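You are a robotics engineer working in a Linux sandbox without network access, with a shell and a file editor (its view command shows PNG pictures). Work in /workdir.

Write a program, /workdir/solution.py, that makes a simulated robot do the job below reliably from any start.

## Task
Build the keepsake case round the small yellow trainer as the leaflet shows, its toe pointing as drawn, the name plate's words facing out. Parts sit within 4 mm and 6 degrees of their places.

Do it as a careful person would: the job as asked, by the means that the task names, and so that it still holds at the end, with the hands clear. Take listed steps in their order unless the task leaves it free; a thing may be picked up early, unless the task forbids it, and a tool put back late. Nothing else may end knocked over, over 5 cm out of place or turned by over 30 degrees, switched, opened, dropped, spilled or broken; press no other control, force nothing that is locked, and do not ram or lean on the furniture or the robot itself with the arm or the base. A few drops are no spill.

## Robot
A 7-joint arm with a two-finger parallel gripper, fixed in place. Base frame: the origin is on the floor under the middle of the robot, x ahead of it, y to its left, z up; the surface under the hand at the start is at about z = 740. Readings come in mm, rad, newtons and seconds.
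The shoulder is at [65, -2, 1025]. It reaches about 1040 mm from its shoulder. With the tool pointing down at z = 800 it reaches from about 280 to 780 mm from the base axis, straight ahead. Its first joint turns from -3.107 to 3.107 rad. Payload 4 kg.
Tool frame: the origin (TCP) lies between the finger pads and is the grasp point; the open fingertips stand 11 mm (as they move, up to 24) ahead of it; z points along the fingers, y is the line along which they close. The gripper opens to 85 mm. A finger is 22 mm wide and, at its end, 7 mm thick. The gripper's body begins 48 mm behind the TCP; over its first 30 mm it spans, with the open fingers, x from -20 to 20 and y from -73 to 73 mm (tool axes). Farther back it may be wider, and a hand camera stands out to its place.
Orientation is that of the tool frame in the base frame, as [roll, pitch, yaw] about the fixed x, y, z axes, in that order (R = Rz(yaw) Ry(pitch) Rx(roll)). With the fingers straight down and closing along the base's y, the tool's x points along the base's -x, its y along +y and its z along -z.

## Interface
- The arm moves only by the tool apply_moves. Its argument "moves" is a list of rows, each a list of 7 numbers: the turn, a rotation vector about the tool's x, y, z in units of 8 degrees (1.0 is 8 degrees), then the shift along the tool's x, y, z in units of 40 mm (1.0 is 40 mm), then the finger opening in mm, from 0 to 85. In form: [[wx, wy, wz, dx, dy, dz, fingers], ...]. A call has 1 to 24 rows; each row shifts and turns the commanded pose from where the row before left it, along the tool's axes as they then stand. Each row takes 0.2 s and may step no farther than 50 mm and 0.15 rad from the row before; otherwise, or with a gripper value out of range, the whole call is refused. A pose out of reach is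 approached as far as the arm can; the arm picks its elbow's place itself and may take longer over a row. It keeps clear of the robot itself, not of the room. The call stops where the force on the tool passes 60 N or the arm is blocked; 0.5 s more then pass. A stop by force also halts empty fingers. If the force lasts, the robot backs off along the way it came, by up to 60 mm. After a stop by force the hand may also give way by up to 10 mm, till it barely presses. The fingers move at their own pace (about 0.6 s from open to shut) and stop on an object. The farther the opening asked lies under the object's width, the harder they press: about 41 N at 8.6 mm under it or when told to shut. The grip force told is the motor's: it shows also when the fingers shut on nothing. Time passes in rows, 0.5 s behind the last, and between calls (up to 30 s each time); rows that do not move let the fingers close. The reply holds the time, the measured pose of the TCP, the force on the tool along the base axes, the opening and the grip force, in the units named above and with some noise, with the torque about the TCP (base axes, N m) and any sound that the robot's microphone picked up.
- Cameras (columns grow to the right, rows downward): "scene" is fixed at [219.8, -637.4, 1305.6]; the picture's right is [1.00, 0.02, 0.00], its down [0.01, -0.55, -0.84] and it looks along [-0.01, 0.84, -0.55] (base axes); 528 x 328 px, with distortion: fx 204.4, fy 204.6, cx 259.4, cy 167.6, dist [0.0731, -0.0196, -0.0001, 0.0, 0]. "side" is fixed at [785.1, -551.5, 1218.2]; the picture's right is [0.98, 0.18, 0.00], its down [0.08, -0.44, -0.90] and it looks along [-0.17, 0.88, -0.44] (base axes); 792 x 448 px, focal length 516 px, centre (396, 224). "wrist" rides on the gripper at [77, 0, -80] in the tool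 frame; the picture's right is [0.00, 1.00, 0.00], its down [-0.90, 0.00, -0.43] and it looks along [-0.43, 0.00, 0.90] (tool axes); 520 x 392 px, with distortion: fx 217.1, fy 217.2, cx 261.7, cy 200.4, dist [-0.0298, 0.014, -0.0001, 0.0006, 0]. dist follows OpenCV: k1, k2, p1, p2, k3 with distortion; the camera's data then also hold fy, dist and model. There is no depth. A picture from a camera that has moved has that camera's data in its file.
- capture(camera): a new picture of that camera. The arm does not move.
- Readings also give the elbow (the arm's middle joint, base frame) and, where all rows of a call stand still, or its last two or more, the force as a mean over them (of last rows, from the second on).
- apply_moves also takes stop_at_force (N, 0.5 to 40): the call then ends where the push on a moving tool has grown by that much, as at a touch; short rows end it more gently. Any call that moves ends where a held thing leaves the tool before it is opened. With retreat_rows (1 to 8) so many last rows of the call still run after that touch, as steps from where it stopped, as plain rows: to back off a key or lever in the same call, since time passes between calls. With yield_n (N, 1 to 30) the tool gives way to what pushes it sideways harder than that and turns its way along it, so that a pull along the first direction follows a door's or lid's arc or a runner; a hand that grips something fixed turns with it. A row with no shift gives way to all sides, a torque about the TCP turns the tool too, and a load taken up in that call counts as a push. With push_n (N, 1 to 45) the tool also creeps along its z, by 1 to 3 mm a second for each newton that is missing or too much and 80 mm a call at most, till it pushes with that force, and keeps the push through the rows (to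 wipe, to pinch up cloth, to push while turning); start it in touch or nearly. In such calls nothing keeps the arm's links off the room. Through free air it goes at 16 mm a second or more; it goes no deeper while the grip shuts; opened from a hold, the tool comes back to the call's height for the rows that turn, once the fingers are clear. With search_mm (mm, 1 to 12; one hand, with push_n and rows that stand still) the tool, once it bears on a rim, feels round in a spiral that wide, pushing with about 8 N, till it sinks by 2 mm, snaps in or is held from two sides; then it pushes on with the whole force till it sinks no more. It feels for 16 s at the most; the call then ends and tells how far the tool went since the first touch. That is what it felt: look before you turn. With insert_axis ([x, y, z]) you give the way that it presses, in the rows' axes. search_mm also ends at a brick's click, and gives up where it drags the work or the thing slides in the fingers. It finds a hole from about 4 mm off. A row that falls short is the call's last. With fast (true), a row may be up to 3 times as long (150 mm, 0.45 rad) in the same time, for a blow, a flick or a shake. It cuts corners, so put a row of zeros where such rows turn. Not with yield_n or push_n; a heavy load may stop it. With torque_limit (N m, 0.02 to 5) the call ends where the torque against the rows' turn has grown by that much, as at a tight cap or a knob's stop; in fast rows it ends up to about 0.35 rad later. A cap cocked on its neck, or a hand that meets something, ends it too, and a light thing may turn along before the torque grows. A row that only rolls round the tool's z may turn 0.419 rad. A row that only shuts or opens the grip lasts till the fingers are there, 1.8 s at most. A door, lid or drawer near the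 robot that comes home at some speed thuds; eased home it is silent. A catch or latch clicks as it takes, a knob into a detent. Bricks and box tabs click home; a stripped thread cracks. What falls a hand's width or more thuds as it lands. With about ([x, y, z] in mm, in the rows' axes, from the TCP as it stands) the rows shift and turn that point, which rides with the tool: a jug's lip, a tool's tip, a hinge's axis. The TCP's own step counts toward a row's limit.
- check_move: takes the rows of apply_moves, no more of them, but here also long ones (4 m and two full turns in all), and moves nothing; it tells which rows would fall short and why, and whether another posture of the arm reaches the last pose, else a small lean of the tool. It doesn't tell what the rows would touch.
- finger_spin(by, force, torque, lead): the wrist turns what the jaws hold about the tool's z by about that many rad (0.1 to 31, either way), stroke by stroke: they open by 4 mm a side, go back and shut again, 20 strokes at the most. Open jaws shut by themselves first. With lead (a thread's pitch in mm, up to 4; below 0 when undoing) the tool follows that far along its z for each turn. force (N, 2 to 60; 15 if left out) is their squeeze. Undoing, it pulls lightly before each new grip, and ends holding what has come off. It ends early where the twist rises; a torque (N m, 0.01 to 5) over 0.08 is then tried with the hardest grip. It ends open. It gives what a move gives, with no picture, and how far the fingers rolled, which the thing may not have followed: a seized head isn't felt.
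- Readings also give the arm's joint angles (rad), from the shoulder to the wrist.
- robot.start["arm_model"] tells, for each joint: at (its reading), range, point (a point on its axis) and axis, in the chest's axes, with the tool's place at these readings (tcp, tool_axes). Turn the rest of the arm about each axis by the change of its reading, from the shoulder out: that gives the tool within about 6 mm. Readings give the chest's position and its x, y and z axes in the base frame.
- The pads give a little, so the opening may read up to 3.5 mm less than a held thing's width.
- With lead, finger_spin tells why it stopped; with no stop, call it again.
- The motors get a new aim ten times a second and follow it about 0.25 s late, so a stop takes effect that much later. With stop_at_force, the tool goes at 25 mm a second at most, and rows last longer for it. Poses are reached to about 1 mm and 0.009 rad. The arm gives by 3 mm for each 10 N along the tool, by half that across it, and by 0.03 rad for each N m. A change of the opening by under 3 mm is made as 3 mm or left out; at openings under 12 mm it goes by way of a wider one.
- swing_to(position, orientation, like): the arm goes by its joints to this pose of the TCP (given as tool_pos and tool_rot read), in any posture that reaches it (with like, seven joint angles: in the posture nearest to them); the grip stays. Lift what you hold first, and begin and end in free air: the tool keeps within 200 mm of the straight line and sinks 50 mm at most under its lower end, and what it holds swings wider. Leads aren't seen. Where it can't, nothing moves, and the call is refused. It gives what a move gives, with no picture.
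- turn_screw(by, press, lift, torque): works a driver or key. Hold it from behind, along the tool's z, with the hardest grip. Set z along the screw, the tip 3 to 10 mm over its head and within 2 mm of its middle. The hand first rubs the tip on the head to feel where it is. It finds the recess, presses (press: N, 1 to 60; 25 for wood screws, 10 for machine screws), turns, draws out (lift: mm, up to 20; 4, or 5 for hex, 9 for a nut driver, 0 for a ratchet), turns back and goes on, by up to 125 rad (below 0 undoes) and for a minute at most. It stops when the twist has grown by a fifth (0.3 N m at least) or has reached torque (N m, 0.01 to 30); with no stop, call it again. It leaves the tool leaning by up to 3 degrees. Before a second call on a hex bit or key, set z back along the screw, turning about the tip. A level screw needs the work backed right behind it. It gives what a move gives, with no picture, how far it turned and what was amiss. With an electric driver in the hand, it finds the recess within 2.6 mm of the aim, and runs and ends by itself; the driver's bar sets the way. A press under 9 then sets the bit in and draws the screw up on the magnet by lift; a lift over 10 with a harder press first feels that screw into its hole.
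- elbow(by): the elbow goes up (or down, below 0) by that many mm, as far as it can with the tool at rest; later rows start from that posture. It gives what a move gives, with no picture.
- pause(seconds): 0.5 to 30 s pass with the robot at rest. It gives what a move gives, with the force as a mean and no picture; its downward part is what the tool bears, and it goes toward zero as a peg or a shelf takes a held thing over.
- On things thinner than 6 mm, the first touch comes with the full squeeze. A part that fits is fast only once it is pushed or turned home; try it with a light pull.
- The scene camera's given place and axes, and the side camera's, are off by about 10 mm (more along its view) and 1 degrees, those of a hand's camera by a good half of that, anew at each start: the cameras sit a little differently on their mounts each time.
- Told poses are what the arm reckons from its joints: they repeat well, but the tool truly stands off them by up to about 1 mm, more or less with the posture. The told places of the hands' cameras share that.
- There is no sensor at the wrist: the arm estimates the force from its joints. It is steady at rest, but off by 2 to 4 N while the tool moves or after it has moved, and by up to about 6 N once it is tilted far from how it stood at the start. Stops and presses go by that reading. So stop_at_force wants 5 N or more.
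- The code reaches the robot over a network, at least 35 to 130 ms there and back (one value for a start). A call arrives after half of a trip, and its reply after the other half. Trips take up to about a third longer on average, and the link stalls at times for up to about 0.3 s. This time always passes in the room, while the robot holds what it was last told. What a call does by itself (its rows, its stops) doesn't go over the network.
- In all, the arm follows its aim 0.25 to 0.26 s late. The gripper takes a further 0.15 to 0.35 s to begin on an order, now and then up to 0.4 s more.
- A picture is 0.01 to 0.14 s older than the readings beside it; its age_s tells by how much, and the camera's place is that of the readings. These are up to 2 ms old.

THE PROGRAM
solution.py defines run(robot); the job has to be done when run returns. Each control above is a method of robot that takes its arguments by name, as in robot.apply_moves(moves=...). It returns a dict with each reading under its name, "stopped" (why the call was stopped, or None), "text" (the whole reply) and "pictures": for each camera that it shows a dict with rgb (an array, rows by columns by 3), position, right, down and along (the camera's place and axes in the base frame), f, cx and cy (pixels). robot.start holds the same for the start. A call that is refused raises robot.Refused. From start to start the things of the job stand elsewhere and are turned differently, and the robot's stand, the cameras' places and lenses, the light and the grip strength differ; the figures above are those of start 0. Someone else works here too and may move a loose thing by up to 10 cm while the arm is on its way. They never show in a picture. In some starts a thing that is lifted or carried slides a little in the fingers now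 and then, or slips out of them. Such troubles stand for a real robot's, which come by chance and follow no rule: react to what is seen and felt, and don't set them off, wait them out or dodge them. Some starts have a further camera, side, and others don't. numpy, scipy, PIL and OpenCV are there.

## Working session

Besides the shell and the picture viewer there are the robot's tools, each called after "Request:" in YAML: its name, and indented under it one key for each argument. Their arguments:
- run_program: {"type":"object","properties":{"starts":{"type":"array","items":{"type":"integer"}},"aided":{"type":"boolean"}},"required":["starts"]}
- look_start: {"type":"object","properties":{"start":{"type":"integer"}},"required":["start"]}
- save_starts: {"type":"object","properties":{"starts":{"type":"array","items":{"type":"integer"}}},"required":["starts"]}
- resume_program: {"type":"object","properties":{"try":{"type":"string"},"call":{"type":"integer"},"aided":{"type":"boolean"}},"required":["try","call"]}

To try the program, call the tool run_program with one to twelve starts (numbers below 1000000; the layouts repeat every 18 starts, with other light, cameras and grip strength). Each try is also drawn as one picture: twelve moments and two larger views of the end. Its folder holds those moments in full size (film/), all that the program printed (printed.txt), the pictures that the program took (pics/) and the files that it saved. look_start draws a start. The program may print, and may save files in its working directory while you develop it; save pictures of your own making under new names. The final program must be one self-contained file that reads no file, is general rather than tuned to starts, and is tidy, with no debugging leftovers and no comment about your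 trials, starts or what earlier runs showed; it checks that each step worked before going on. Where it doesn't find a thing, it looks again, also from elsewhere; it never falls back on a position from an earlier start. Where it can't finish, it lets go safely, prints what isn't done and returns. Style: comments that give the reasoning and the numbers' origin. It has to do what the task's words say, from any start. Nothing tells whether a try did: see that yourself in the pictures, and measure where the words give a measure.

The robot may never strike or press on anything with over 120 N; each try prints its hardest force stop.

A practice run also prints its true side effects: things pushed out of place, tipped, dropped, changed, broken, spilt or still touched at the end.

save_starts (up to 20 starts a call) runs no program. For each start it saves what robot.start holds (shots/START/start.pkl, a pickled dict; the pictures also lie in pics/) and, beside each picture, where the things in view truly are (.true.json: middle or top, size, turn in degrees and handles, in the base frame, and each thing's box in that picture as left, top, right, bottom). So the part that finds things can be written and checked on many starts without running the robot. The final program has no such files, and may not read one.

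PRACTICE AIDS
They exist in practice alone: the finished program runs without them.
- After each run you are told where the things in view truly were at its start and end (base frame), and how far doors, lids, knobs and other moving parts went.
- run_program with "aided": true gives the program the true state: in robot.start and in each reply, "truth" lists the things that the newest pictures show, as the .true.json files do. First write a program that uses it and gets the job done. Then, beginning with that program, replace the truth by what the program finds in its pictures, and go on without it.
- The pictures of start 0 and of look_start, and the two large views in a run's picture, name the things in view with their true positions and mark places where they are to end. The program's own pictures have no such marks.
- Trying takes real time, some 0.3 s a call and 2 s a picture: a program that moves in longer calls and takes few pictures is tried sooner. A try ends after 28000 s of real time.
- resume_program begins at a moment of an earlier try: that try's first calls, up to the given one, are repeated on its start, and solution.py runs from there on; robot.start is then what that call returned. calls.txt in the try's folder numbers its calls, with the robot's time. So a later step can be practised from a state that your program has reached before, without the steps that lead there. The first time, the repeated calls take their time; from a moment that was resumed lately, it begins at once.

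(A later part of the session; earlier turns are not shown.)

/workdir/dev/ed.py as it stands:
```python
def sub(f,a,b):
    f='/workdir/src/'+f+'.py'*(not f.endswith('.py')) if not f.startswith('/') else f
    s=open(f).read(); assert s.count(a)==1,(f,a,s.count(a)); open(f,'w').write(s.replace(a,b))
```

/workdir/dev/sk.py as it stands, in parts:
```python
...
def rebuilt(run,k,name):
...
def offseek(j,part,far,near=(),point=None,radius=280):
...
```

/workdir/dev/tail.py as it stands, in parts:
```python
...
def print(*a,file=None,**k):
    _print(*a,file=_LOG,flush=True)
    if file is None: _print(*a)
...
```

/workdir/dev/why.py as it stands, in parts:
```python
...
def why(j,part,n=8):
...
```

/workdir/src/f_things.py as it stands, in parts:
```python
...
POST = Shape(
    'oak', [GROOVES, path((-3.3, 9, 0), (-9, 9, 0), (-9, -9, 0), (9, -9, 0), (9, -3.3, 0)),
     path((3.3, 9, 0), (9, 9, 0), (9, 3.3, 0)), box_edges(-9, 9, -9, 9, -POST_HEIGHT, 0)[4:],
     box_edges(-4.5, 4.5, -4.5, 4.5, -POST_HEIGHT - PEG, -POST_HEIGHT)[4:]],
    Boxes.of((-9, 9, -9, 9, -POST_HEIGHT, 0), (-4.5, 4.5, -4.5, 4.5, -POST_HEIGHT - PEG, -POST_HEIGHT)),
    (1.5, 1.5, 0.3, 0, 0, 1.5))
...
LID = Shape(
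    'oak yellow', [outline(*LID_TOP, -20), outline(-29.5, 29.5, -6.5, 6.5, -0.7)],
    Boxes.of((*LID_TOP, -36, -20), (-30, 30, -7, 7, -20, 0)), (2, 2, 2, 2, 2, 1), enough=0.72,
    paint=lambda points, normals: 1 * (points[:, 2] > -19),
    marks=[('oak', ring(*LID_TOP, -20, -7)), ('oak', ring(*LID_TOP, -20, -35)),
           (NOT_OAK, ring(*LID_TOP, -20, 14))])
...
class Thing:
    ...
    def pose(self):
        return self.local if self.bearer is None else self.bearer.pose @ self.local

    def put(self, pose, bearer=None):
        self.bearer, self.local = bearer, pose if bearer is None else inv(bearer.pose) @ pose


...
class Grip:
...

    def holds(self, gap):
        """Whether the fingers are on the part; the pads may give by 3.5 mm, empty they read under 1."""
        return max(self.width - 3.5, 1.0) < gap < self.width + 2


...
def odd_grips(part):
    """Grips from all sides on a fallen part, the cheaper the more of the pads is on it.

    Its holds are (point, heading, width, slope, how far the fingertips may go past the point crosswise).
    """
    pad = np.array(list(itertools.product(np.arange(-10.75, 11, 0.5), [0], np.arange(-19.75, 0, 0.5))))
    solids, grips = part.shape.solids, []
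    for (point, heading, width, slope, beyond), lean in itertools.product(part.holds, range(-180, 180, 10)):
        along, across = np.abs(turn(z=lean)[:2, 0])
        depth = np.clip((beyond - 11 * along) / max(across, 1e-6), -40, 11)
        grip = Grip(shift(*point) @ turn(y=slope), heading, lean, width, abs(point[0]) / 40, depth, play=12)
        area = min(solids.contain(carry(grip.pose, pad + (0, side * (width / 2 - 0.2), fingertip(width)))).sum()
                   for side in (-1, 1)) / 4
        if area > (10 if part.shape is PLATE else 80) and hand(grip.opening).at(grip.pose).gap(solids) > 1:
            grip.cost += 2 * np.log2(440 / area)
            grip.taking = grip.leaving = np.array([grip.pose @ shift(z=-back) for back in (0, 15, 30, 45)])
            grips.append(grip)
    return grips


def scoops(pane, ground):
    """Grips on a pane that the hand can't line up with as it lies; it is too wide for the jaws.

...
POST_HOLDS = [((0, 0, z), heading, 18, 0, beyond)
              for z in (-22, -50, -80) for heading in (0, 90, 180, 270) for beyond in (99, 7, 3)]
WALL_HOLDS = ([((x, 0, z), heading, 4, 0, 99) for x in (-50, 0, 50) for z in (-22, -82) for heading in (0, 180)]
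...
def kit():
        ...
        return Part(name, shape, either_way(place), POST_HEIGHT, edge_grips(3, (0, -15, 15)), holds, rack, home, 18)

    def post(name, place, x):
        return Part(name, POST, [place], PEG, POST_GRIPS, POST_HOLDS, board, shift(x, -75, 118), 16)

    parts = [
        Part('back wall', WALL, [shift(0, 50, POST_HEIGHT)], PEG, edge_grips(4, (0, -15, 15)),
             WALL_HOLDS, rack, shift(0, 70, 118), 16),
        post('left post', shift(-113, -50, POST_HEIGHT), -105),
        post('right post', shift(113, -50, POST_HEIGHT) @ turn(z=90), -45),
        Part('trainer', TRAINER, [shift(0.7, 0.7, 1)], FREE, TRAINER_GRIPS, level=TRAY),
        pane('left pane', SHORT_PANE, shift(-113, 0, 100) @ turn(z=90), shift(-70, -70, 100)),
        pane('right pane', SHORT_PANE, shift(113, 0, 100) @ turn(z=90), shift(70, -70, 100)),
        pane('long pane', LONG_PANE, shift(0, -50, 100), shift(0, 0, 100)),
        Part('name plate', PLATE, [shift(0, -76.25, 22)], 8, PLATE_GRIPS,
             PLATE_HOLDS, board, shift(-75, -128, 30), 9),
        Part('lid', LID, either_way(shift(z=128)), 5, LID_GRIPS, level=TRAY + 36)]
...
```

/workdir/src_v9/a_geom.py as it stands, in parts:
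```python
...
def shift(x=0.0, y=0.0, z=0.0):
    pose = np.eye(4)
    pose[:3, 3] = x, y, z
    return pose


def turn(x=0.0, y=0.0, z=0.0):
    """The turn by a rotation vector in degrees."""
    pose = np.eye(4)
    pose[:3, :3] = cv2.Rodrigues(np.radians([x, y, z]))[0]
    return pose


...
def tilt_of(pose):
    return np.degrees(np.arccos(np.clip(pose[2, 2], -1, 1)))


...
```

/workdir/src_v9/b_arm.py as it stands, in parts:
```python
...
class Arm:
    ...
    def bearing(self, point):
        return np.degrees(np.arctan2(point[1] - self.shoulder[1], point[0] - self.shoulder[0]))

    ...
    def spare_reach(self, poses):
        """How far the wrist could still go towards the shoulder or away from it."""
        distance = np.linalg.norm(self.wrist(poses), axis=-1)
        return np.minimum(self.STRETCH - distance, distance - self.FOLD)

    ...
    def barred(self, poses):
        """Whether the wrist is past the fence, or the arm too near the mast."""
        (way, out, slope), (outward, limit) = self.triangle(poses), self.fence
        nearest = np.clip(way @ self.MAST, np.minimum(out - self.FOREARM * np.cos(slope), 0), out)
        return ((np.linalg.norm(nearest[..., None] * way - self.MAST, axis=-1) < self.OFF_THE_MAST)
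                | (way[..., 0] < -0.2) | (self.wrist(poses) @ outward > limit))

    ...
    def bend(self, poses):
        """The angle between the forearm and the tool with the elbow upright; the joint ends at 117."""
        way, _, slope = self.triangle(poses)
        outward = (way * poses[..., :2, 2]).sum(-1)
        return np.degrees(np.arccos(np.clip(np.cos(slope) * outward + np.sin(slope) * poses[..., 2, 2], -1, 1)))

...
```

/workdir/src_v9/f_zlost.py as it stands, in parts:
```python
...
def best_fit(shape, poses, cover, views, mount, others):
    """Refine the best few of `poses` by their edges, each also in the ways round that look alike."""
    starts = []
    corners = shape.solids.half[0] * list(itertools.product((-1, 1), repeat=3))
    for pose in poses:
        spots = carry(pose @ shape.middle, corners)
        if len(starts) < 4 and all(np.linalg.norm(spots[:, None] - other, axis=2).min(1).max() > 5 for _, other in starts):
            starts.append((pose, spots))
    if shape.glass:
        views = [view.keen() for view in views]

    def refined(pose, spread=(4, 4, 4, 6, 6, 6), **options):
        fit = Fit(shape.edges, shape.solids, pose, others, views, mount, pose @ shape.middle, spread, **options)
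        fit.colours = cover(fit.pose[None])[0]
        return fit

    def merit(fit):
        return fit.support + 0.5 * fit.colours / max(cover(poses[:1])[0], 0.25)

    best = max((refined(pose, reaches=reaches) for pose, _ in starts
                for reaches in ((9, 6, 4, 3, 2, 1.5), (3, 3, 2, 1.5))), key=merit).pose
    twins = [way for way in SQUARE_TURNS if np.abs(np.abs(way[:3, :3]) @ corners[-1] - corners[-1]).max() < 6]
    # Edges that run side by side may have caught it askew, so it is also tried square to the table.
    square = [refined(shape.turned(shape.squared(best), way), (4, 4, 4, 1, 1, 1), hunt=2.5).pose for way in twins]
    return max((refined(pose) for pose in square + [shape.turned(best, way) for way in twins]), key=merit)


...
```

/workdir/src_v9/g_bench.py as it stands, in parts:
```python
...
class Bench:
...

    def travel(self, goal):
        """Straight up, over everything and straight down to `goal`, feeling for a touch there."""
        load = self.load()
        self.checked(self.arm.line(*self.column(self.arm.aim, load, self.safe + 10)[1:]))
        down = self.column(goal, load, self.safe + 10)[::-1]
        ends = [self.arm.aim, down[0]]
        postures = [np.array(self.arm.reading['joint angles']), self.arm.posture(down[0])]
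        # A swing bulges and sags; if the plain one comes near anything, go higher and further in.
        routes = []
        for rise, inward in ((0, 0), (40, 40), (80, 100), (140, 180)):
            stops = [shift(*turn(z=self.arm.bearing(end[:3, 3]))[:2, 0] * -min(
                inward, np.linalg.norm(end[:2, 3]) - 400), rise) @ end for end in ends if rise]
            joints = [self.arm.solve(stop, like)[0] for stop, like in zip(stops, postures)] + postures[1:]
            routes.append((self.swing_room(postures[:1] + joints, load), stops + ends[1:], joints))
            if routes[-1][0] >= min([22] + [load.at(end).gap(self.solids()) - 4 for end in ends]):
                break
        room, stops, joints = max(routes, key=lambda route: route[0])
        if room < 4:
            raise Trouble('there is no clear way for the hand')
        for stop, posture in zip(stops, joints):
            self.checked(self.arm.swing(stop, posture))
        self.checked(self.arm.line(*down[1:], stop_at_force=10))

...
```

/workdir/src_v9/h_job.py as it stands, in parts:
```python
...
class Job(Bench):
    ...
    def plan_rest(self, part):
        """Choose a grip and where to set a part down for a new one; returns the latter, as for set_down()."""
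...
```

View /tmp/m.png

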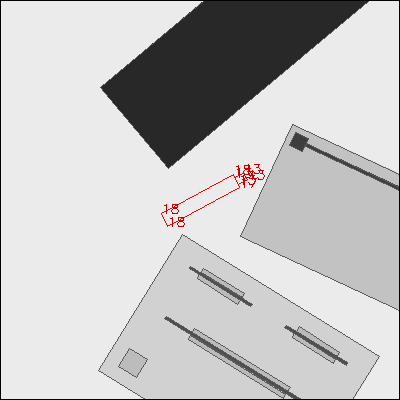

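```bash
cd /workdir; cat > /tmp/e.py <<'E'
exec(open('/workdir/dev/ed.py').read())
sub('f_zlost','''    # Edges that run side by side''','''    if shape is LID:   # which looks much the same both ways up, but can't lie flat on its handle
        twins = [way for way in twins if tilt_of(best @ way) < 90]
    # Edges that run side by side''')
sub('g_bench','''            stops = [shift(*turn(z=self.arm.bearing(end[:3, 3]))[:2, 0] * -min(
                inward, np.linalg.norm(end[:2, 3]) - 400), rise) @ end for end in ends if rise]
''','''            stops = [self.drawn_up(end, rise, inward) for end in ends if rise]
''')
sub('g_bench','''    def travel(self, goal):''','''    def drawn_up(self, pose, rise, inward):
        """A pose that is higher and, as far as the arm can fold, nearer to the robot."""
        arm = self.arm
        way = turn(z=arm.bearing(pose[:3, 3]))[:2, 0] * -min(inward, np.linalg.norm(pose[:2, 3]) - 400)
        poses = [shift(*share * way, rise) @ pose for share in (1, 0.5, 0)]
        return next((up for up in poses if arm.spare_reach(up) > 0 and arm.bend(up) < 115 and not arm.barred(up)), pose)

    def travel(self, goal):''')
sub('f_things','''            grips.append(grip)
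    return grips
''','''            grips.append(grip)
            # Where the fingers stop short, the tool can lean across a lying post, to reach further out.
            if part.shape is POST and beyond <= 3:
                grips += [grip.askew(side * (22 - 3.3 * beyond)) for side in (-1, 1)]
    return grips
''')
sub('f_things','''    def holds(self, gap):''','''    def askew(self, angle):
        """The same grip turned about a post, which the pads then hold by its edges unless it gives."""
        grip, way = copy.copy(self), turn(z=angle)
        grip.pose, grip.taking, grip.leaving = way @ self.pose, way @ self.taking, way @ self.leaving
        grip.width, grip.cost = self.width + 3, self.cost + 2 + abs(angle) / 5
        return grip

    def holds(self, gap):''')
sub('f_things','for beyond in (99, 7, 3)]','for beyond in (99, 7, 3, 0)]')
E
python3 /tmp/e.py; cat > /tmp/t.py <<'E'
exec(open('/workdir/dev/why.py').read())
j,part,V=rebuilt('034_start111',35,'left post')
part.put(np.array([[.883,0,-.469,592.84],[.469,0,.883,567.19],[0,-1,0,749],[0,0,0,1]]))
why(j,part,8); t=time.time(); r=j.plan_rest(part); print(OUT[-1],time.time()-t)
j,part,V=rebuilt('034_start105',71,'lid'); f=offseek(j,part,V[64:68],V[68:72],np.array([690,58,0.]))
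E
python3 /tmp/t.py; grep -n capture runs/034_start111/calls.txt | tail -2; tail -2 runs/034_start111/calls.txt
```

```text
left post 3036 53
   gap 2.4 odd table@0 up 2.4 table strain 0.7 reach 29 roll 73 bend 79 tilt 12 cost 6 w21 [  1.   4. -50.]
   gap 2.4 odd table@0 up 2.4 table strain 0.8 reach 29 roll -107 bend 79 tilt 12 cost 6 w21 [  1.   4. -50.]
   gap 2.4 odd table@0 up 2.4 table strain 0.3 reach 37 roll 76 bend 75 tilt 12 cost 6 w21 [  1.   4. -80.]
   gap 2.4 odd table@0 up 2.4 table strain 0.3 reach 37 roll -104 bend 75 tilt 12 cost 6 w21 [  1.   4. -80.]
   gap 2.3 odd table@0 up 2.3 table strain 0.3 reach 37 roll 76 bend 73 tilt 16 cost 6 w21 [  0.   2. -22.]
   gap 2.3 odd table@0 up 2.3 table strain 0.3 reach 37 roll -104 bend 73 tilt 16 cost 6 w21 [  0.   2. -22.]
   gap 2.3 odd table@0 up 2.3 table strain 0.3 reach 43 roll 78 bend 71 tilt 16 cost 6 w21 [  0.   2. -50.]
   gap 2.3 odd table@0 up 2.3 table strain 0.3 reach 43 roll -102 bend 71 tilt 16 cost 6 w21 [  0.   2. -50.]
('rest', <__main__.Part object at 0x7f96b775be50>, array([553.91, 138.83, 855.  ,  -0.  ,  -0.  , -94.87]), array([0., 0., 1.]), 4, 'tilt', np.float64(12.100000000000023), np.float64(5.893931188332413)) 8.46069049835205
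 far [687.3   59.08 760.08] [2.04 2.04 2.04]
 fit 0.88 col 1.91 [687.86  58.84 767.33] 59.0 0.0
157:157 374.2 s capture
160:160 378.5 s capture
159 378.5 s pause
160 378.5 s capture
```

```bash
cd /workdir && ls && wc -l src/*.py && cat dev/final.sh dev/mk.sh dev/tail.py
```

```text
__pycache__
dev
pics
runs
shots
solution.py
src
src_v1
src_v2
src_v3
src_v4
src_v5
src_v6
src_v7
src_v8
src_v9
start0
summary.txt
   170 src/a_geom.py
   182 src/b_arm.py
    70 src/c_see.py
    80 src/d_search.py
   135 src/e_fit.py
   363 src/f_things.py
   254 src/f_zlost.py
   352 src/g_bench.py
   505 src/h_job.py
  2111 total
#!/bin/bash
cd /workdir; cat src/[a-z]_*.py | grep -vE '^\s*note\(' > solution.py; python3 -m py_compile solution.py && wc -l solution.py; grep -n 'note(' solution.py; awk 'length>120{print FILENAME": "FNR": "length}' solution.py
#!/bin/bash
cd /workdir; cat src/[a-z]_*.py dev/tail.py > solution.py; python3 -m py_compile solution.py && wc -l solution.py

# ---- development tail (never in the final program)
import pickle as _pk, time as _time
np.set_printoptions(precision=2, suppress=True, linewidth=220)
_D = dict(job=None, views=[], truth={}, seen={})
_NAMES = {'base':'oak case base','rack':'pane rack','board':'case lid board','leaflet':'leaflet','back wall':'case back wall','left post':'grooved post','right post':'grooved post','trainer':'small yellow trainer','left pane':'short pane','right pane':'short pane','long pane':'long pane','name plate':'name plate','lid':'oak case lid'}
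_CENTRE = {'base':(0,-10.6,-9.5),'rack':(0,0,4.5),'board':(0,0,3.5),'leaflet':(0,96,132),'back wall':(0,0,-57.5),'left post':(0,0,-57.5),'right post':(0,0,-57.5),'trainer':(-.75,-.85,36.5),'left pane':(0,0,-50),'right pane':(0,0,-50),'long pane':(0,0,-50),'name plate':(0,0,-15),'lid':(0,0,-18)}
_LOG=open('log.txt','w')
def _log(*a): print(*a,file=_LOG,flush=True)
def _err(thing, pose):
    L=[t for t in _D.get('last_truth') or [] if t['name']==_NAMES[thing.name]]
    if not L: return ''
    c=carry(pose,_CENTRE[thing.name]); t=min(L,key=lambda t:np.linalg.norm(c-t['centre']))
    e=(t['centre']-c)@pose[:3,:3]; per=90 if 'post' in thing.name or thing.name in('rack','board') else 180
    return ' TRUE-EST[%.1f %.1f %.1f yaw %.1f tilt %s]'%(*e,(t['yaw']-yaw_of(pose)+per/2)%per-per/2,t['tilt'])
def note(tag,*a):
    job=_D['job']; out=[]; thing=None
    for x in a:
        if isinstance(x,Thing): thing=x; out.append(x.name)
        elif isinstance(x,Fit): out.append('{sup %.2f/%.2f n%d d %s ±%s%s}'%(x.support,x.weakest,len(x.hits),np.round(x.change[:6],1),np.round(x.doubt[:6],1),_err(thing,x.pose) if thing and tag!='gripped' or thing and x is a[-1] else ''))
        elif isinstance(x,float): out.append('%.1f'%x)
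        else: out.append(str(x))
    if thing is not None and tag in('in hand','gripped','hover'): out.append('believed'+_err(thing,thing.pose))
    if tag in('SLID','slipped'): _print(tag,out[0])
    _log('%6.1f v%d %s:'%(job.arm.reading.get('clock',0),len(_D['views'])-1,tag),*out)
class _Spy:
    def __init__(s,r): s._r=r; s.start=r.start; s.Refused=r.Refused
    def __getattr__(s,n):
        f=getattr(s._r,n)
        def call(**k):
            r=f(**k)
            if r.get('stopped') or r.get('sound'): _log('   [%s] %.1f stopped=%s sound=%s F=%s gap=%s'%(n,r.get('clock',0),r.get('stopped'),r.get('sound'),r.get('wrist_force'),r.get('finger_gap')))
            if n=='capture':
                _D['last_truth']=r.get('truth'); _D['pic']=r['pictures']
                job=_D['job']; held=job.held
                _D['views'].append(dict(pic=r['pictures'],tool=job.arm.pose,gap=job.arm.gap,truth=r.get('truth'),mount=job.mount,held=held and (held.name,held.local),things={t.name:t.pose for t in job.things if t.local is not None},clock=job.arm.reading.get('clock')))
                for t in r.get('truth') or []:
                    L=_D['seen'].setdefault(t['name'],[])
                    if not any(np.linalg.norm(np.subtract(t['centre'],u['centre']))<3 for u in L):
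                        if len(L)>=(2 if t['name'] in('grooved post','short pane') else 1) and not(held and _NAMES[held.name]==t['name']): _log('   TRUTH NEW',t['name'],t['centre'],t['yaw'],t['tilt'],'was',L[-1]['centre'],L[-1]['yaw'])
                        L.append(t)
            return r
        return call
import builtins; _print=builtins.print
def print(*a,file=None,**k):
    _print(*a,file=_LOG,flush=True)
    if file is None: _print(*a)
_init=Bench.__init__
def _init2(self,robot): _D['job']=self; _init(self,robot)
Bench.__init__=_init2
_run=run
def run(robot):
    t=_time.process_time()
    try: _run(_Spy(robot))
    finally:
        print('cpu %.0f'%(_time.process_time()-t)); _pk.dump(_D['views'],open('views.pkl','wb'))
```

```bash
cd /workdir && cat src/a_geom.py src/b_arm.py
```

```text
"""Build the keepsake case round the trainer, in the leaflet's order.

Units are mm and degrees; a pose is a 4x4 matrix in the robot's base frame.
"""
import copy
import functools
import itertools

import cv2
import numpy as np
from scipy.ndimage import maximum_filter, minimum_filter
from scipy.spatial.transform import Rotation


class Stuck(Exception):
    """The job can't go on; the text says what was seen or felt."""


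class Trouble(Stuck):
    """A step didn't work, but is worth another try."""


# --------------------------------------------------------------------------- poses

def shift(x=0.0, y=0.0, z=0.0):
    pose = np.eye(4)
    pose[:3, 3] = x, y, z
    return pose


def turn(x=0.0, y=0.0, z=0.0):
    """The turn by a rotation vector in degrees."""
    pose = np.eye(4)
    pose[:3, :3] = cv2.Rodrigues(np.radians([x, y, z]))[0]
    return pose


def step(six):
    """A shift (mm) followed by a turn (degrees)."""
    return shift(*six[:3]) @ turn(*six[3:])


def six_of(pose):
    """The inverse of step()."""
    return np.r_[pose[:3, 3], Rotation.from_matrix(pose[:3, :3]).as_rotvec(degrees=True)]


def inv(pose):
    return np.linalg.inv(pose)


def carry(pose, points):
    return np.asarray(points, float) @ pose[:3, :3].T + pose[:3, 3]


def spread_over(poses, points):
    """The points carried by each of many poses."""
    return points @ poses[:, :3, :3].transpose(0, 2, 1) + poses[:, None, :3, 3]


def alike(poses, pose):
    """Which of many poses are within some 40 mm and 30 degrees of one."""
    return (np.abs(poses - pose)[:, :3] < (0.5, 0.5, 0.5, 40)).all((1, 2))


def yaw_of(pose):
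    return np.degrees(np.arctan2(pose[1, 0], pose[0, 0]))


def tilt_of(pose):
    return np.degrees(np.arccos(np.clip(pose[2, 2], -1, 1)))


def wrap(angle):
    return (angle + 180.0) % 360.0 - 180.0


def pointing_down(heading, lean=0.0):
    """The tool with its camera's side (x) towards `heading`.

    A lean above 0 tips the fingers away from that side and lowers the camera.
    """
    return turn(z=heading) @ turn(x=180) @ turn(y=-lean)


# --------------------------------------------------------------------------- boxes

class Boxes:
    """Solids as boxes: middles (n, 3), axes (n, 3, 3, in columns) and half sizes (n, 3)."""

    def __init__(self, middle=(), axes=(), half=()):
        self.middle = np.reshape(middle, (-1, 3))
        self.axes = np.reshape(axes, (-1, 3, 3))
        self.half = np.reshape(half, (-1, 3))

    @staticmethod
    def of(*spans):
        """Boxes from (x0, x1, y0, y1, z0, z1)."""
        ends = np.array(spans, float).reshape(-1, 3, 2)
        return Boxes(ends.mean(2), [np.eye(3)] * len(ends), np.ptp(ends, axis=2) / 2)

    def at(self, pose):
        return Boxes(carry(pose, self.middle), pose[:3, :3] @ self.axes, self.half)

    def __add__(self, other):
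        return Boxes(np.r_[self.middle, other.middle], np.r_[self.axes, other.axes],
                     np.r_[self.half, other.half])

    @property
    def heights(self):
        """The lowest and the highest z."""
        reach = (np.abs(self.axes[:, 2]) * self.half).sum(1)
        return (self.middle[:, 2] - reach).min(), (self.middle[:, 2] + reach).max()

    def gap(self, other, far=60.0):
        """The least gap to other boxes, up to `far`, by separating axes (never too wide)."""
        apart = other.middle[None] - self.middle[:, None]
        sizes = np.linalg.norm(self.half, axis=1)[:, None] + np.linalg.norm(other.half, axis=1)
        i, j = np.nonzero(np.linalg.norm(apart, axis=2) < sizes + far)
        if not len(i):
            return far
        a, b = self.axes[i].transpose(0, 2, 1), other.axes[j].transpose(0, 2, 1)
        ways = np.concatenate([a, b, np.cross(a[:, :, None], b[:, None]).reshape(-1, 9, 3)], 1)
        length = np.linalg.norm(ways, axis=2)
        gaps = (np.abs(np.einsum('nwk,nk->nw', ways, apart[i, j]))
                - np.einsum('nwa,na->nw', np.abs(ways @ self.axes[i]), self.half[i])
                - np.einsum('nwa,na->nw', np.abs(ways @ other.axes[j]), other.half[j]))
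        gaps = np.where(length > 1e-3, gaps / np.maximum(length, 1e-3), -np.inf)
        return min(far, gaps.max(1).min())

    def contain(self, points):
        return (np.abs((points - self.middle[:, None]) @ self.axes) < self.half[:, None]).all(2).any(0)

    def depth(self, eye, rays, slack=0.0):
        """After how many of their lengths the rays from `eye` meet a box that is shrunk by `slack`."""
        start = np.einsum('bk,bka->ba', eye - self.middle, self.axes)[:, None]
        way = rays @ self.axes
        way = np.where(np.abs(way) < 1e-9, 1e-9, way)
        half = np.maximum(self.half - slack, 0.2)[:, None]
        one, two = (-half - start) / way, (half - start) / way
        enter, leave = np.minimum(one, two).max(2), np.maximum(one, two).min(2)
        return np.where((enter < leave) & (leave > 0), enter, np.inf).min(0, initial=np.inf)

    def hide(self, eye, points, slack=0.7):
        """Which points lie behind a box, seen from `eye`."""
        return self.depth(eye, points - eye, slack) < 1


def fingertip(opening):
    """How far the tips stand ahead of the TCP: 24 mm shut and 11 mm open, along an arc."""
    return 24.0 - 13.0 * (opening / 85.0) ** 2


def fingers(opening):
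    """The fingers, their links and the palm in the tool frame, measured in pictures of them."""
    tip, pad = fingertip(opening), opening / 2
    wide = max(62.0, pad + 31)
    spans = [(-20, 20, -wide, wide, -100, -48)]
    for side in (-1, 1):
        spans += [(-11, 11, side * pad, side * (pad + 7.5), tip - 20, tip),
                  (-11, 11, side * pad, side * (pad + 14), tip - 38, tip - 20),
                  (-20, 20, side * (pad + 3), side * (pad + 31), -62, tip - 38)]
    return Boxes.of(*spans)


def hand(opening):
    """The fingers with what is behind them: the wrist, its plug and the camera."""
    return fingers(opening) + Boxes.of((-42, 42, -42, 42, -350, -95), (-53, -28, -18, 18, -120, -80),
                                       (35, 98, -24, 24, -160, -80))


# --------------------------------------------------------------------------- the arm

class Arm:
    """Moves the tool, and keeps the commanded pose (`aim`) that rows are relative to."""

    # The wrist joint lies 309.5 mm behind the TCP. The arm holds it 265 (folded) to 735 mm
    # (stretched) from the shoulder. The last joint ends at 3.05 rad; beyond 2.45 the arm starts
    # to swing its elbow.
    WRIST, FOLD, STRETCH, ROLL = 309.5, 272.0, 728.0, 2.45
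    UPPER_ARM, FOREARM = 420.8, 314.3
    # The robot's mast, from the shoulder, as the fixed cameras show it. Swings that bring the
    # arm's axis within some 125 mm of it are refused.
    MAST, OFF_THE_MAST = np.array([-128.0, 182.0]), 128.0

    def __init__(self, robot):
        self.robot = robot
        self.reading = robot.start
        self.aim = self.pose
        self.opening = 85.0
        model = robot.start['arm_model']
        chest = np.array(robot.start['chest axes']).T
        self.rest = np.array(model['at'])
        self.points = np.array(model['point']) @ chest.T + robot.start['chest position']
        self.axes = np.array(model['axis']) @ chest.T
        self.axes /= np.linalg.norm(self.axes, axis=1)[:, None]
        self.rest_pose = self.pose
        self.rest_pose[:3, 3] = chest @ model['tcp'] + robot.start['chest position']
        self.shoulder = np.r_[self.points[0, :2], self.points[1, 2]]
        self.fence = np.zeros(3), np.inf   # a direction, and how far the wrist may go along it

    @property
    def pose(self):
        pose = shift(*self.reading['tool_pos'])
        pose[:3, :3] = Rotation.from_euler('xyz', self.reading['tool_rot']).as_matrix()
        return pose

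    @property
    def gap(self):
        return self.reading['finger_gap']

    @property
    def force(self):
        return np.array(self.reading['wrist_force'])

    # ---- reach

    def bearing(self, point):
        return np.degrees(np.arctan2(point[1] - self.shoulder[1], point[0] - self.shoulder[0]))

    def wrist(self, poses):
        """From the shoulder to the wrist joint, for one pose or an array of them."""
        return poses[..., :3, 3] - self.WRIST * poses[..., :3, 2] - self.shoulder

    def spare_reach(self, poses):
        """How far the wrist could still go towards the shoulder or away from it."""
        distance = np.linalg.norm(self.wrist(poses), axis=-1)
        return np.minimum(self.STRETCH - distance, distance - self.FOLD)

    def triangle(self, poses):
        """With the elbow upright: the level direction to the wrist, how far out that is, and the forearm's slope."""
        wrist = self.wrist(poses)
        distance, out = np.linalg.norm(wrist, axis=-1), np.linalg.norm(wrist[..., :2], axis=-1)
        cosine = (distance ** 2 + self.FOREARM ** 2 - self.UPPER_ARM ** 2) / (2 * distance * self.FOREARM)
        slope = np.arctan2(wrist[..., 2], out) - np.arccos(np.clip(cosine, -1, 1))
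        return wrist[..., :2] / out[..., None], out, slope

    def barred(self, poses):
        """Whether the wrist is past the fence, or the arm too near the mast."""
        (way, out, slope), (outward, limit) = self.triangle(poses), self.fence
        nearest = np.clip(way @ self.MAST, np.minimum(out - self.FOREARM * np.cos(slope), 0), out)
        return ((np.linalg.norm(nearest[..., None] * way - self.MAST, axis=-1) < self.OFF_THE_MAST)
                | (way[..., 0] < -0.2) | (self.wrist(poses) @ outward > limit))

    def roll(self, poses):
        """About where the last joint stands (degrees) with the elbow upright."""
        wrist = self.wrist(poses)
        return wrap(np.degrees(np.arctan2(poses[..., 0, 1], -poses[..., 1, 1])
                               - np.arctan2(wrist[..., 1], wrist[..., 0])))

    def bend(self, poses):
        """The angle between the forearm and the tool with the elbow upright; the joint ends at 117."""
        way, _, slope = self.triangle(poses)
        outward = (way * poses[..., :2, 2]).sum(-1)
        return np.degrees(np.arccos(np.clip(np.cos(slope) * outward + np.sin(slope) * poses[..., 2, 2], -1, 1)))

    def strain(self, poses, rise):
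        """A cost for working at poses and up to `rise` above them; infinite beyond the limits."""
        spare = np.minimum(self.spare_reach(poses), self.spare_reach(shift(z=rise) @ poses))
        roll = np.abs(self.roll(poses))
        cost = np.maximum(0, 30 - spare) / 8 + np.maximum(0, roll - 125) / 12 + roll / 300
        # Swinging the elbow relieves the last joint, but not when the arm is nearly straight.
        beyond = self.barred(poses) | (spare < 0) | (roll > 168) | (roll > 155) & (spare < 40)
        return np.where(beyond | (self.bend(shift(z=rise + 100) @ poses) > 112), np.inf, cost)

    def forward(self, joints):
        """The tool's pose at these joint angles, and its Jacobian (in m and rad)."""
        moved, points, axes = np.eye(4), [], []
        for point, axis, angle in zip(self.points, self.axes, joints - self.rest):
            points.append(carry(moved, point))
            axes.append(moved[:3, :3] @ axis)
            moved = moved @ shift(*point) @ turn(*np.degrees(axis * angle)) @ shift(*-point)
        pose = moved @ self.rest_pose
        return pose, np.hstack([np.cross(axes, pose[:3, 3] - np.array(points)) / 1000, axes]).T

    def solve(self, pose, joints):
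        """Joint angles for a pose, near the given ones and with the elbow swung as far; and if they reach it."""
        joints, free = np.array(joints), [0, 1, 3, 4, 5, 6]
        for _ in range(40):
            now, jacobian = self.forward(joints)
            miss = np.r_[(pose[:3, 3] - now[:3, 3]) / 1000, cv2.Rodrigues(pose[:3, :3] @ now[:3, :3].T)[0].ravel()]
            if np.abs(miss).max() < 1e-3:
                break
            jacobian = jacobian[:, free]
            change = jacobian.T @ np.linalg.solve(jacobian @ jacobian.T + 1e-4 * np.eye(6), miss)
            joints[free] += change * min(1.0, 0.3 / np.abs(change).max())
            joints[3] = max(joints[3], 0.1)
            # A wrist that is twisted far round does better bent the other way.
            if abs(joints[4]) > 1.2 and abs(joints[4]) + abs(joints[6]) > 3.6:
                joints[4:] = joints[4:] * (1, -1, 1) - np.pi * np.sign(joints[4:]) * (1, 0, 1)
        return joints, np.abs(miss).max() < 5e-3

    def posture(self, pose):
        """Joint angles for a pose, the elbow swung aside only as far as the last joint needs."""
        roll, best = np.radians(self.roll(pose)), None
        joints = [np.radians(self.bearing(self.wrist(pose) + self.shoulder)), 0.7, 0, 1.3, 0, 1.15, roll]
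        for swivel in (0.0, 0.3, 0.6, 0.9):
            joints, reached = self.solve(pose, [*joints[:2], -swivel * np.sign(roll), *joints[3:]])
            if best is None or reached and abs(joints[6]) < abs(best[6]):
                best = joints
            if abs(best[6]) < self.ROLL:
                break
        return best

    # ---- moves

    def swing(self, pose, joints, halvings=3):
        """Go by the joints. A swing that bulges too far is refused: it is made in halves, a short one straight."""
        try:
            self.reading = self.robot.swing_to(
                position=pose[:3, 3].tolist(), like=joints.tolist(),
                orientation=Rotation.from_matrix(pose[:3, :3]).as_euler('xyz').tolist())
        except self.robot.Refused as why:
            note('refused', halvings, joints, self.reading['joint angles'], why)
            if not halvings:
                return str(why) if self.barred(pose) else self.line(pose, speed=60)
            halfway = (joints + self.reading['joint angles']) / 2
            return (self.swing(self.forward(halfway)[0], halfway, halvings - 1)
                    or self.swing(pose, joints, halvings - 1))
        self.aim = self.pose if self.reading['stopped'] else pose
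        return self.reading['stopped']

    def line(self, *poses, speed=100.0, **options):
        """Go straight from pose to pose at `speed` mm/s; returns why it was stopped, if it was."""
        rows, aims = [], [self.aim]
        for pose in poses:
            whole = six_of(inv(aims[-1]) @ pose)
            # A row lasts 0.2 s. Turns count as if at an arm of 170 mm, which is 3 mm a degree.
            length = max(np.linalg.norm(whole[:3]), 3 * np.linalg.norm(whole[3:]))
            count, start = max(1, int(np.ceil(length / (0.2 * speed)))), aims[-1]
            for k in range(1, count + 1):
                aims.append(start @ step(whole * k / count))
                row = six_of(inv(aims[-2]) @ aims[-1])
                rows.append([*(row[3:] / 8).tolist(), *(row[:3] / 40).tolist(), self.opening])
        for first in range(0, len(rows), 24):
            self.reading = self.robot.apply_moves(moves=rows[first:first + 24], **options)
            if self.reading['stopped']:
                # After a stop the robot aims at the point of the way that the tool has come to.
                way = [start @ step(share * six_of(inv(start) @ end))
                       for start, end in zip(aims, aims[1:]) for share in np.arange(0, 1, 0.05)]
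                self.aim = min(way, key=lambda aim, at=self.pose: np.linalg.norm(aim[:3, 3] - at[:3, 3]))
                return self.reading['stopped']
        self.aim = aims[-1]
        return None

    def fingers(self, opening):
        self.opening = float(opening)
        self.reading = self.robot.apply_moves(moves=[[0, 0, 0, 0, 0, 0, self.opening]])

    def rest_a_moment(self):
        self.reading = self.robot.pause(seconds=0.5)
```

```bash
cd /workdir && cat src/c_see.py src/d_search.py src/e_fit.py
```

```text
# --------------------------------------------------------------------------- pictures

class View:
    """A picture of the wrist camera, with the hand as it stood."""

    def __init__(self, picture, tool, opening):
        self.rgb = picture['rgb']
        self.image = self.rgb.astype(np.float32)
        self.tool, self.opening = tool, opening
        self.focal = np.array([picture['f'], picture.get('fy', picture['f'])])
        self.centre = np.array([picture['cx'], picture['cy']])
        self.dist = picture.get('dist', [0.0] * 5)
        self.in_front = fingers(opening).at(tool)

    def behind(self, solids):
        """The same view, knowing of more that is in the way."""
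        view = copy.copy(self)
        view.in_front = self.in_front + solids
        return view

    def keen(self):
        """The same view with the redness as a fourth colour, which is what a pane changes most."""
        view = copy.copy(self)
        view.image = np.dstack([0.7 * self.image, 400 * chroma(self)[..., 0]])
        return view

    def pixels(self, points, mount):
        """Where points (..., 3) show; `mount` is the camera's pose in the tool frame."""
        local = carry(inv(self.tool @ mount), points)
        depth = np.maximum(local[..., 2], 1.0)
        x, y = np.clip(local[..., 0] / depth, -2, 2), np.clip(local[..., 1] / depth, -2, 2)
        k1, k2, p1, p2, k3 = self.dist
        r = x * x + y * y
        gain = 1 + r * (k1 + r * (k2 + r * k3))
        bent = [x * gain + 2 * p1 * x * y + p2 * (r + 2 * x * x),
                y * gain + p1 * (r + 2 * y * y) + 2 * p2 * x * y]
        return np.stack(bent, -1) * self.focal + self.centre

    def rays(self, mount):
        """The line of sight of every pixel, as a unit vector."""
        pixels = np.indices(self.rgb.shape[1::-1], float).T.reshape(-1, 1, 2)
        flat = cv2.undistortPoints((pixels - self.centre) / self.focal, np.eye(3), np.array(self.dist))
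        rays = np.c_[flat[:, 0], np.ones(len(flat))] @ (self.tool @ mount)[:3, :3].T
        return (rays / np.linalg.norm(rays, axis=1)[:, None]).reshape(self.rgb.shape)

    def eye(self, mount):
        return (self.tool @ mount)[:3, 3]

    def shows(self, points, mount):
        """Which points (n, 3) are in the picture and not behind the fingers."""
        pixels = self.pixels(points, mount)
        inside = ((pixels > 3) & (pixels < np.array(self.rgb.shape[1::-1]) - 4)).all(1)
        inside[inside] = ~self.in_front.hide(self.eye(mount), points[inside], slack=-1.5)
        return inside


def told_mount(picture, tool):
    """The wrist camera's pose in the tool frame as told, which is off by up to some 12 mm."""
    camera = shift(*picture['position'])
    axes = np.column_stack([picture['right'], picture['down'], picture['along']])
    camera[:3, :3] = Rotation.from_matrix(axes).as_matrix()
    return inv(tool) @ camera


def sample(image, pixels):
    """The image's values at pixels (rows, columns, 2), between the pixel centres too."""
    return cv2.remap(image, pixels.astype(np.float32), None, cv2.INTER_CUBIC,
                     borderMode=cv2.BORDER_REPLICATE)


# --------------------------------------------------------------------------- finding by colour

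# Each material's log(red/green) and log(green/blue), less those of the blue-grey table.
MATERIALS = dict(table=(0, 0), white=(0.09, 0.05), pine=(0.17, 0.24), oak=(0.37, 0.37),
                 felt=(-0.06, -0.26), yellow=(0.30, 0.75))


def chroma(view):
    logs = np.log(cv2.GaussianBlur(view.rgb, (0, 0), 0.8).astype(np.float32) + 8)
    return logs[..., :2] - logs[..., 1:]


def table_chroma(views):
    """The light's cast: the table is the least red of the greyish things, and fills much."""
    values = np.concatenate([chroma(view)[:230:2, ::2].reshape(-1, 2) for view in views])
    values = values[np.abs(values[:, 1]) < 0.15]
    return np.median(values[values[:, 0] < np.percentile(values[:, 0], 45)], axis=0)


def materials(view, cast):
    """Each pixel's nearest material, as an index; the first ratio varies half as much."""
    values = np.minimum(chroma(view) - cast, (1.0, 0.75))[:, :, None]
    return (((values - np.array(list(MATERIALS.values()))) * (2, 1)) ** 2).sum(3).argmin(2)


def ring(x0, x1, y0, y1, z, grow=0.0, count=8):
    """Points along the sides of a level rectangle that is grown by `grow`."""
    x0, x1, y0, y1 = x0 - grow, x1 + grow, y0 - grow, y1 + grow
    along = (np.arange(count) + 0.5) / count
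    return ([(x0 + (x1 - x0) * t, y, z) for t in along for y in (y0, y1)]
            + [(x, y0 + (y1 - y0) * t, z) for t in along for x in (x0, x1)])


def search(marks, views, mount, cast, middle, radius, yaws, cell, taken=()):
    """The upright pose within `radius` of `middle` at which most marks show their colour.

    Marks are groups of (materials, points of the thing). Returns the pose and the share of
    points that agree, each group counting the same and a point that isn't shown as 0.3.
    It keeps 150 mm from the poses that are `taken`.
    """
    extent = max(np.linalg.norm(np.array(points)[:, :2], axis=1).max() for _, points in marks)
    inner, border = int(radius / cell), int(extent / cell) + 1
    ticks = cell * np.arange(-inner - border, inner + border + 1.0)
    labels = [materials(view, cast) for view in views]

    def level(z):
        """For each material, the share of the views that show it at this height."""
        points = np.stack(np.broadcast_arrays(ticks[:, None], ticks, z), -1).reshape(-1, 3) + middle
        votes = np.zeros((len(MATERIALS), len(points)), np.float32)
        for view, label in zip(views, labels):
            shown = np.flatnonzero(view.shows(points, mount))
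            column, row = np.round(view.pixels(points[shown], mount)).astype(int).T
            votes[label[row, column], shown] += 1
        return votes.reshape(-1, len(ticks), len(ticks))

    levels = {z: level(z) for z in {point[2] for _, points in marks for point in points}}
    layers = []
    for names, points in marks:
        wanted = [list(MATERIALS).index(name) for name in names.split()]
        for z in {point[2] for point in points}:
            total = levels[z].sum(0)
            share = np.where(total > 0, levels[z][wanted].sum(0) / np.maximum(total, 1), 0.3)
            layers.append(((share / len(points) / len(marks)).astype(np.float32),
                           [point for point in points if point[2] == z]))
    size, best = 2 * inner + 1, (None, -1.0)
    barred = np.zeros((size, size), np.float32)
    for pose in taken:
        cv2.circle(barred, ((pose[:3, 3] - middle)[1::-1] / cell + inner).astype(int).tolist(), 150 // cell, -1, -1)
    for yaw in yaws:
        score = barred.copy()
        for layer, points in layers:
            for i, j in np.round(carry(turn(z=yaw), points)[:, :2] / cell).astype(int) + border:
                score += layer[i:i + size, j:j + size]
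        score = cv2.GaussianBlur(score, (0, 0), 1.0)
        i, j = np.unravel_index(score.argmax(), score.shape)
        if score[i, j] > best[1]:
            best = shift(*middle) @ shift(cell * (i - inner), cell * (j - inner)) @ turn(z=yaw), score[i, j]
    return best


# --------------------------------------------------------------------------- measuring by edges

class Trace:
    """A model's edges as points in one view, and how sharp the picture is across each."""

    PITCH = 0.25  # pixels between the samples across an edge

    def __init__(self, view, mount, edges, solids, reach):
        lengths = np.linalg.norm(edges[:, 1] - edges[:, 0], axis=1)
        counts = np.clip(lengths / 3, 2, 24).astype(int)
        which = np.repeat(np.arange(len(edges)), counts)
        share = np.concatenate([(np.arange(count) + 1) / (count + 1) for count in counts])
        ways = (edges[:, 1] - edges[:, 0])[which]
        points = edges[which, 0] + share[:, None] * ways
        pixels = view.pixels(points, mount)
        along = view.pixels(points + ways / lengths[which, None], mount) - pixels
        scale = np.linalg.norm(along, axis=1)
        shown = view.shows(points, mount) & ~solids.hide(view.eye(mount), points) & (scale > 0.15)
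        self.view, self.points, self.pixels = view, points[shown], pixels[shown]
        self.which = which[shown]
        along = along[shown] / scale[shown, None]
        self.across = np.column_stack([along[:, 1], -along[:, 0]])
        self.offsets = np.arange(-reach, reach + self.PITCH / 2, self.PITCH)
        self.strength = np.zeros((len(self.points), len(self.offsets)), np.float32)
        self.dark = np.zeros(len(self.points), bool)
        if shown.any():
            # The change of colour over 1.5 pixels, three lines side by side against the grain.
            spots = np.arange(-reach - 0.75, reach + 0.75 + self.PITCH / 2, self.PITCH)
            lines = self.pixels[:, None] + spots[:, None] * self.across[:, None]
            colour = sum(sample(view.image, lines + side * along[:, None]) for side in (-1, 0, 1)) / 3
            self.strength = np.linalg.norm(colour[:, 6:] - colour[:, :-6], axis=2)
            self.dark = colour[..., :3].max((1, 2)) < 60

    def slopes(self, frame, mount):
        """Pixels across each edge for a unit of step() of the thing in `frame`, and of the mount."""
        moved = [self.view.pixels(carry(frame @ step(unit) @ inv(frame), self.points), mount)
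                 for unit in 0.01 * np.eye(6)]
        moved += [self.view.pixels(self.points, mount @ step(unit)) for unit in 0.01 * np.eye(6)]
        return ((np.array(moved) - self.pixels) * self.across).sum(2).T / 0.01

    def nearest(self, least):
        """For each point, the offset of the best edge, nearer ones preferred, and if there is one."""
        g, rows = self.strength, np.arange(len(self.points))
        peak = (g[:, 1:-1] >= g[:, :-2]) & (g[:, 1:-1] > g[:, 2:]) & (g[:, 1:-1] > least)
        nearness = 1 / (1 + (2 * self.offsets[1:-1] / self.offsets[-1]) ** 2)
        k = (peak * np.sqrt(g[:, 1:-1]) * nearness).argmax(1) + 1
        a, b, c = g[rows, k - 1], g[rows, k], g[rows, k + 1]
        return self.offsets[k] + self.PITCH * (a - c) / np.minimum(2 * (a - 2 * b + c), -1e-6), peak.any(1)


class Fit:
    """Moves a model until its edges lie on those in the views.

    It is free to move by step() in `frame`, about as far as the six `spread` values say (0: not
    at all). With `hunt`, every place within that many spreads is tried before it is refined.
    """

    LEAST = 9.0   # the weakest change of colour that counts as an edge; the grain makes about 4
    NOISE = 0.6   # pixels; more than an edge point's scatter, as neighbours share their errors
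    CHANCE = 0.3  # the support that stray edges alone give a model

    def __init__(self, edges, solids, pose, others, views, mount, frame, spread,
                 hunt=0.0, reaches=(3, 2, 1.5, 1.5), mount_spread=(0,) * 6):
        self.model, self.others, self.views = (edges, solids), others, views
        self.start, self.start_mount, self.frame = pose, mount, frame
        self.spread = np.r_[spread, mount_spread].astype(float)
        self.change = np.zeros(12)
        if hunt:
            self.hunt(hunt)
        for reach in reaches:
            self.refine(reach)
        traces = self.traces(1.5)
        found = [trace.nearest(self.LEAST) for trace in traces]
        self.hits = np.concatenate([there & (np.abs(offset) < 0.8) for offset, there in found])
        # An edge that isn't found in deep shadow says little against the fit.
        counts = np.where(np.concatenate([trace.dark for trace in traces]) & ~self.hits, 0.3, 1)
        self.support = self.hits.sum() / max(counts.sum(), 12)
        # A model that is off along its length still finds its long edges, so those along its x and
        # along its y are also counted apart. Edges under 8 mm are too short to be told apart.
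        spans = np.abs(edges[:, 1] - edges[:, 0])[np.concatenate([trace.which for trace in traces])]
        groups = [(spans.argmax(1) == way) & (spans.max(1) > 8) for way in (0, 1)]
        self.weakest = min([self.support] + [self.hits[group].sum() / counts[group].sum()
                                             for group in groups if group.sum() >= 9])

    @property
    def pose(self):
        return self.frame @ step(self.change[:6]) @ inv(self.frame) @ self.start

    @property
    def mount(self):
        return self.start_mount @ step(self.change[6:])

    def traces(self, reach):
        edges, solids = self.model
        return [Trace(view, self.mount, carry(self.pose, edges), solids.at(self.pose) + self.others, reach)
                for view in self.views]

    def slopes(self, traces):
        frame = self.frame @ step(self.change[:6])
        return np.concatenate([trace.slopes(frame, self.mount) for trace in traces])

    def hunt(self, spreads):
        """Try a grid, about a pixel fine, over the three freedoms that move the edges most."""
        slopes = self.slopes(self.traces(1))
        if len(slopes) < 6:
            return
        sweep = np.sqrt((slopes ** 2).mean(0)) * self.spread * spreads
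        free = [k for k in np.argsort(-sweep)[:3] if sweep[k] > 0]
        grid = np.array(list(itertools.product(*[
            np.linspace(-1, 1, 2 * int(min(sweep[k], 15)) + 3) * self.spread[k] * spreads for k in free])))
        reach = int(min(np.abs(slopes[:, free]).dot(grid[-1]).max(), 60)) + 2
        strength = np.concatenate([trace.strength for trace in self.traces(reach)])
        strength = strength / (strength + 2 * self.LEAST)   # a faint edge counts nearly like a bold one
        score = -0.002 * len(slopes) * ((grid / self.spread[free]) ** 2).sum(1)
        for slope, profile in zip(slopes[:, free], strength):
            spots = np.round((grid @ slope + reach) / Trace.PITCH).astype(int)
            score += profile[np.clip(spots, 0, len(profile) - 1)]
        self.change[free] = grid[score.argmax()]

    def refine(self, reach):
        """Least squares on the edges found within `reach` pixels, stray ones weighted down."""
        traces = self.traces(reach)
        offsets, there = map(np.concatenate, zip(*[trace.nearest(self.LEAST) for trace in traces]))
        free = self.spread > 0
        slopes, offsets = self.slopes(traces)[there][:, free], offsets[there]
        prior, change = self.spread[free] ** -2, np.zeros(free.sum())
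        for _ in range(5):
            weight = self.NOISE ** -2 / (1 + ((offsets - slopes @ change) / (reach / 3)) ** 2)
            normal = slopes.T @ (slopes * weight[:, None]) + np.diag(prior)
            change = np.linalg.solve(normal, slopes.T @ (weight * offsets) - prior * self.change[free])
        self.change[free] += change
        self.doubt = np.zeros(12)
        self.doubt[free] = np.sqrt(np.diag(np.linalg.inv(normal)))
```

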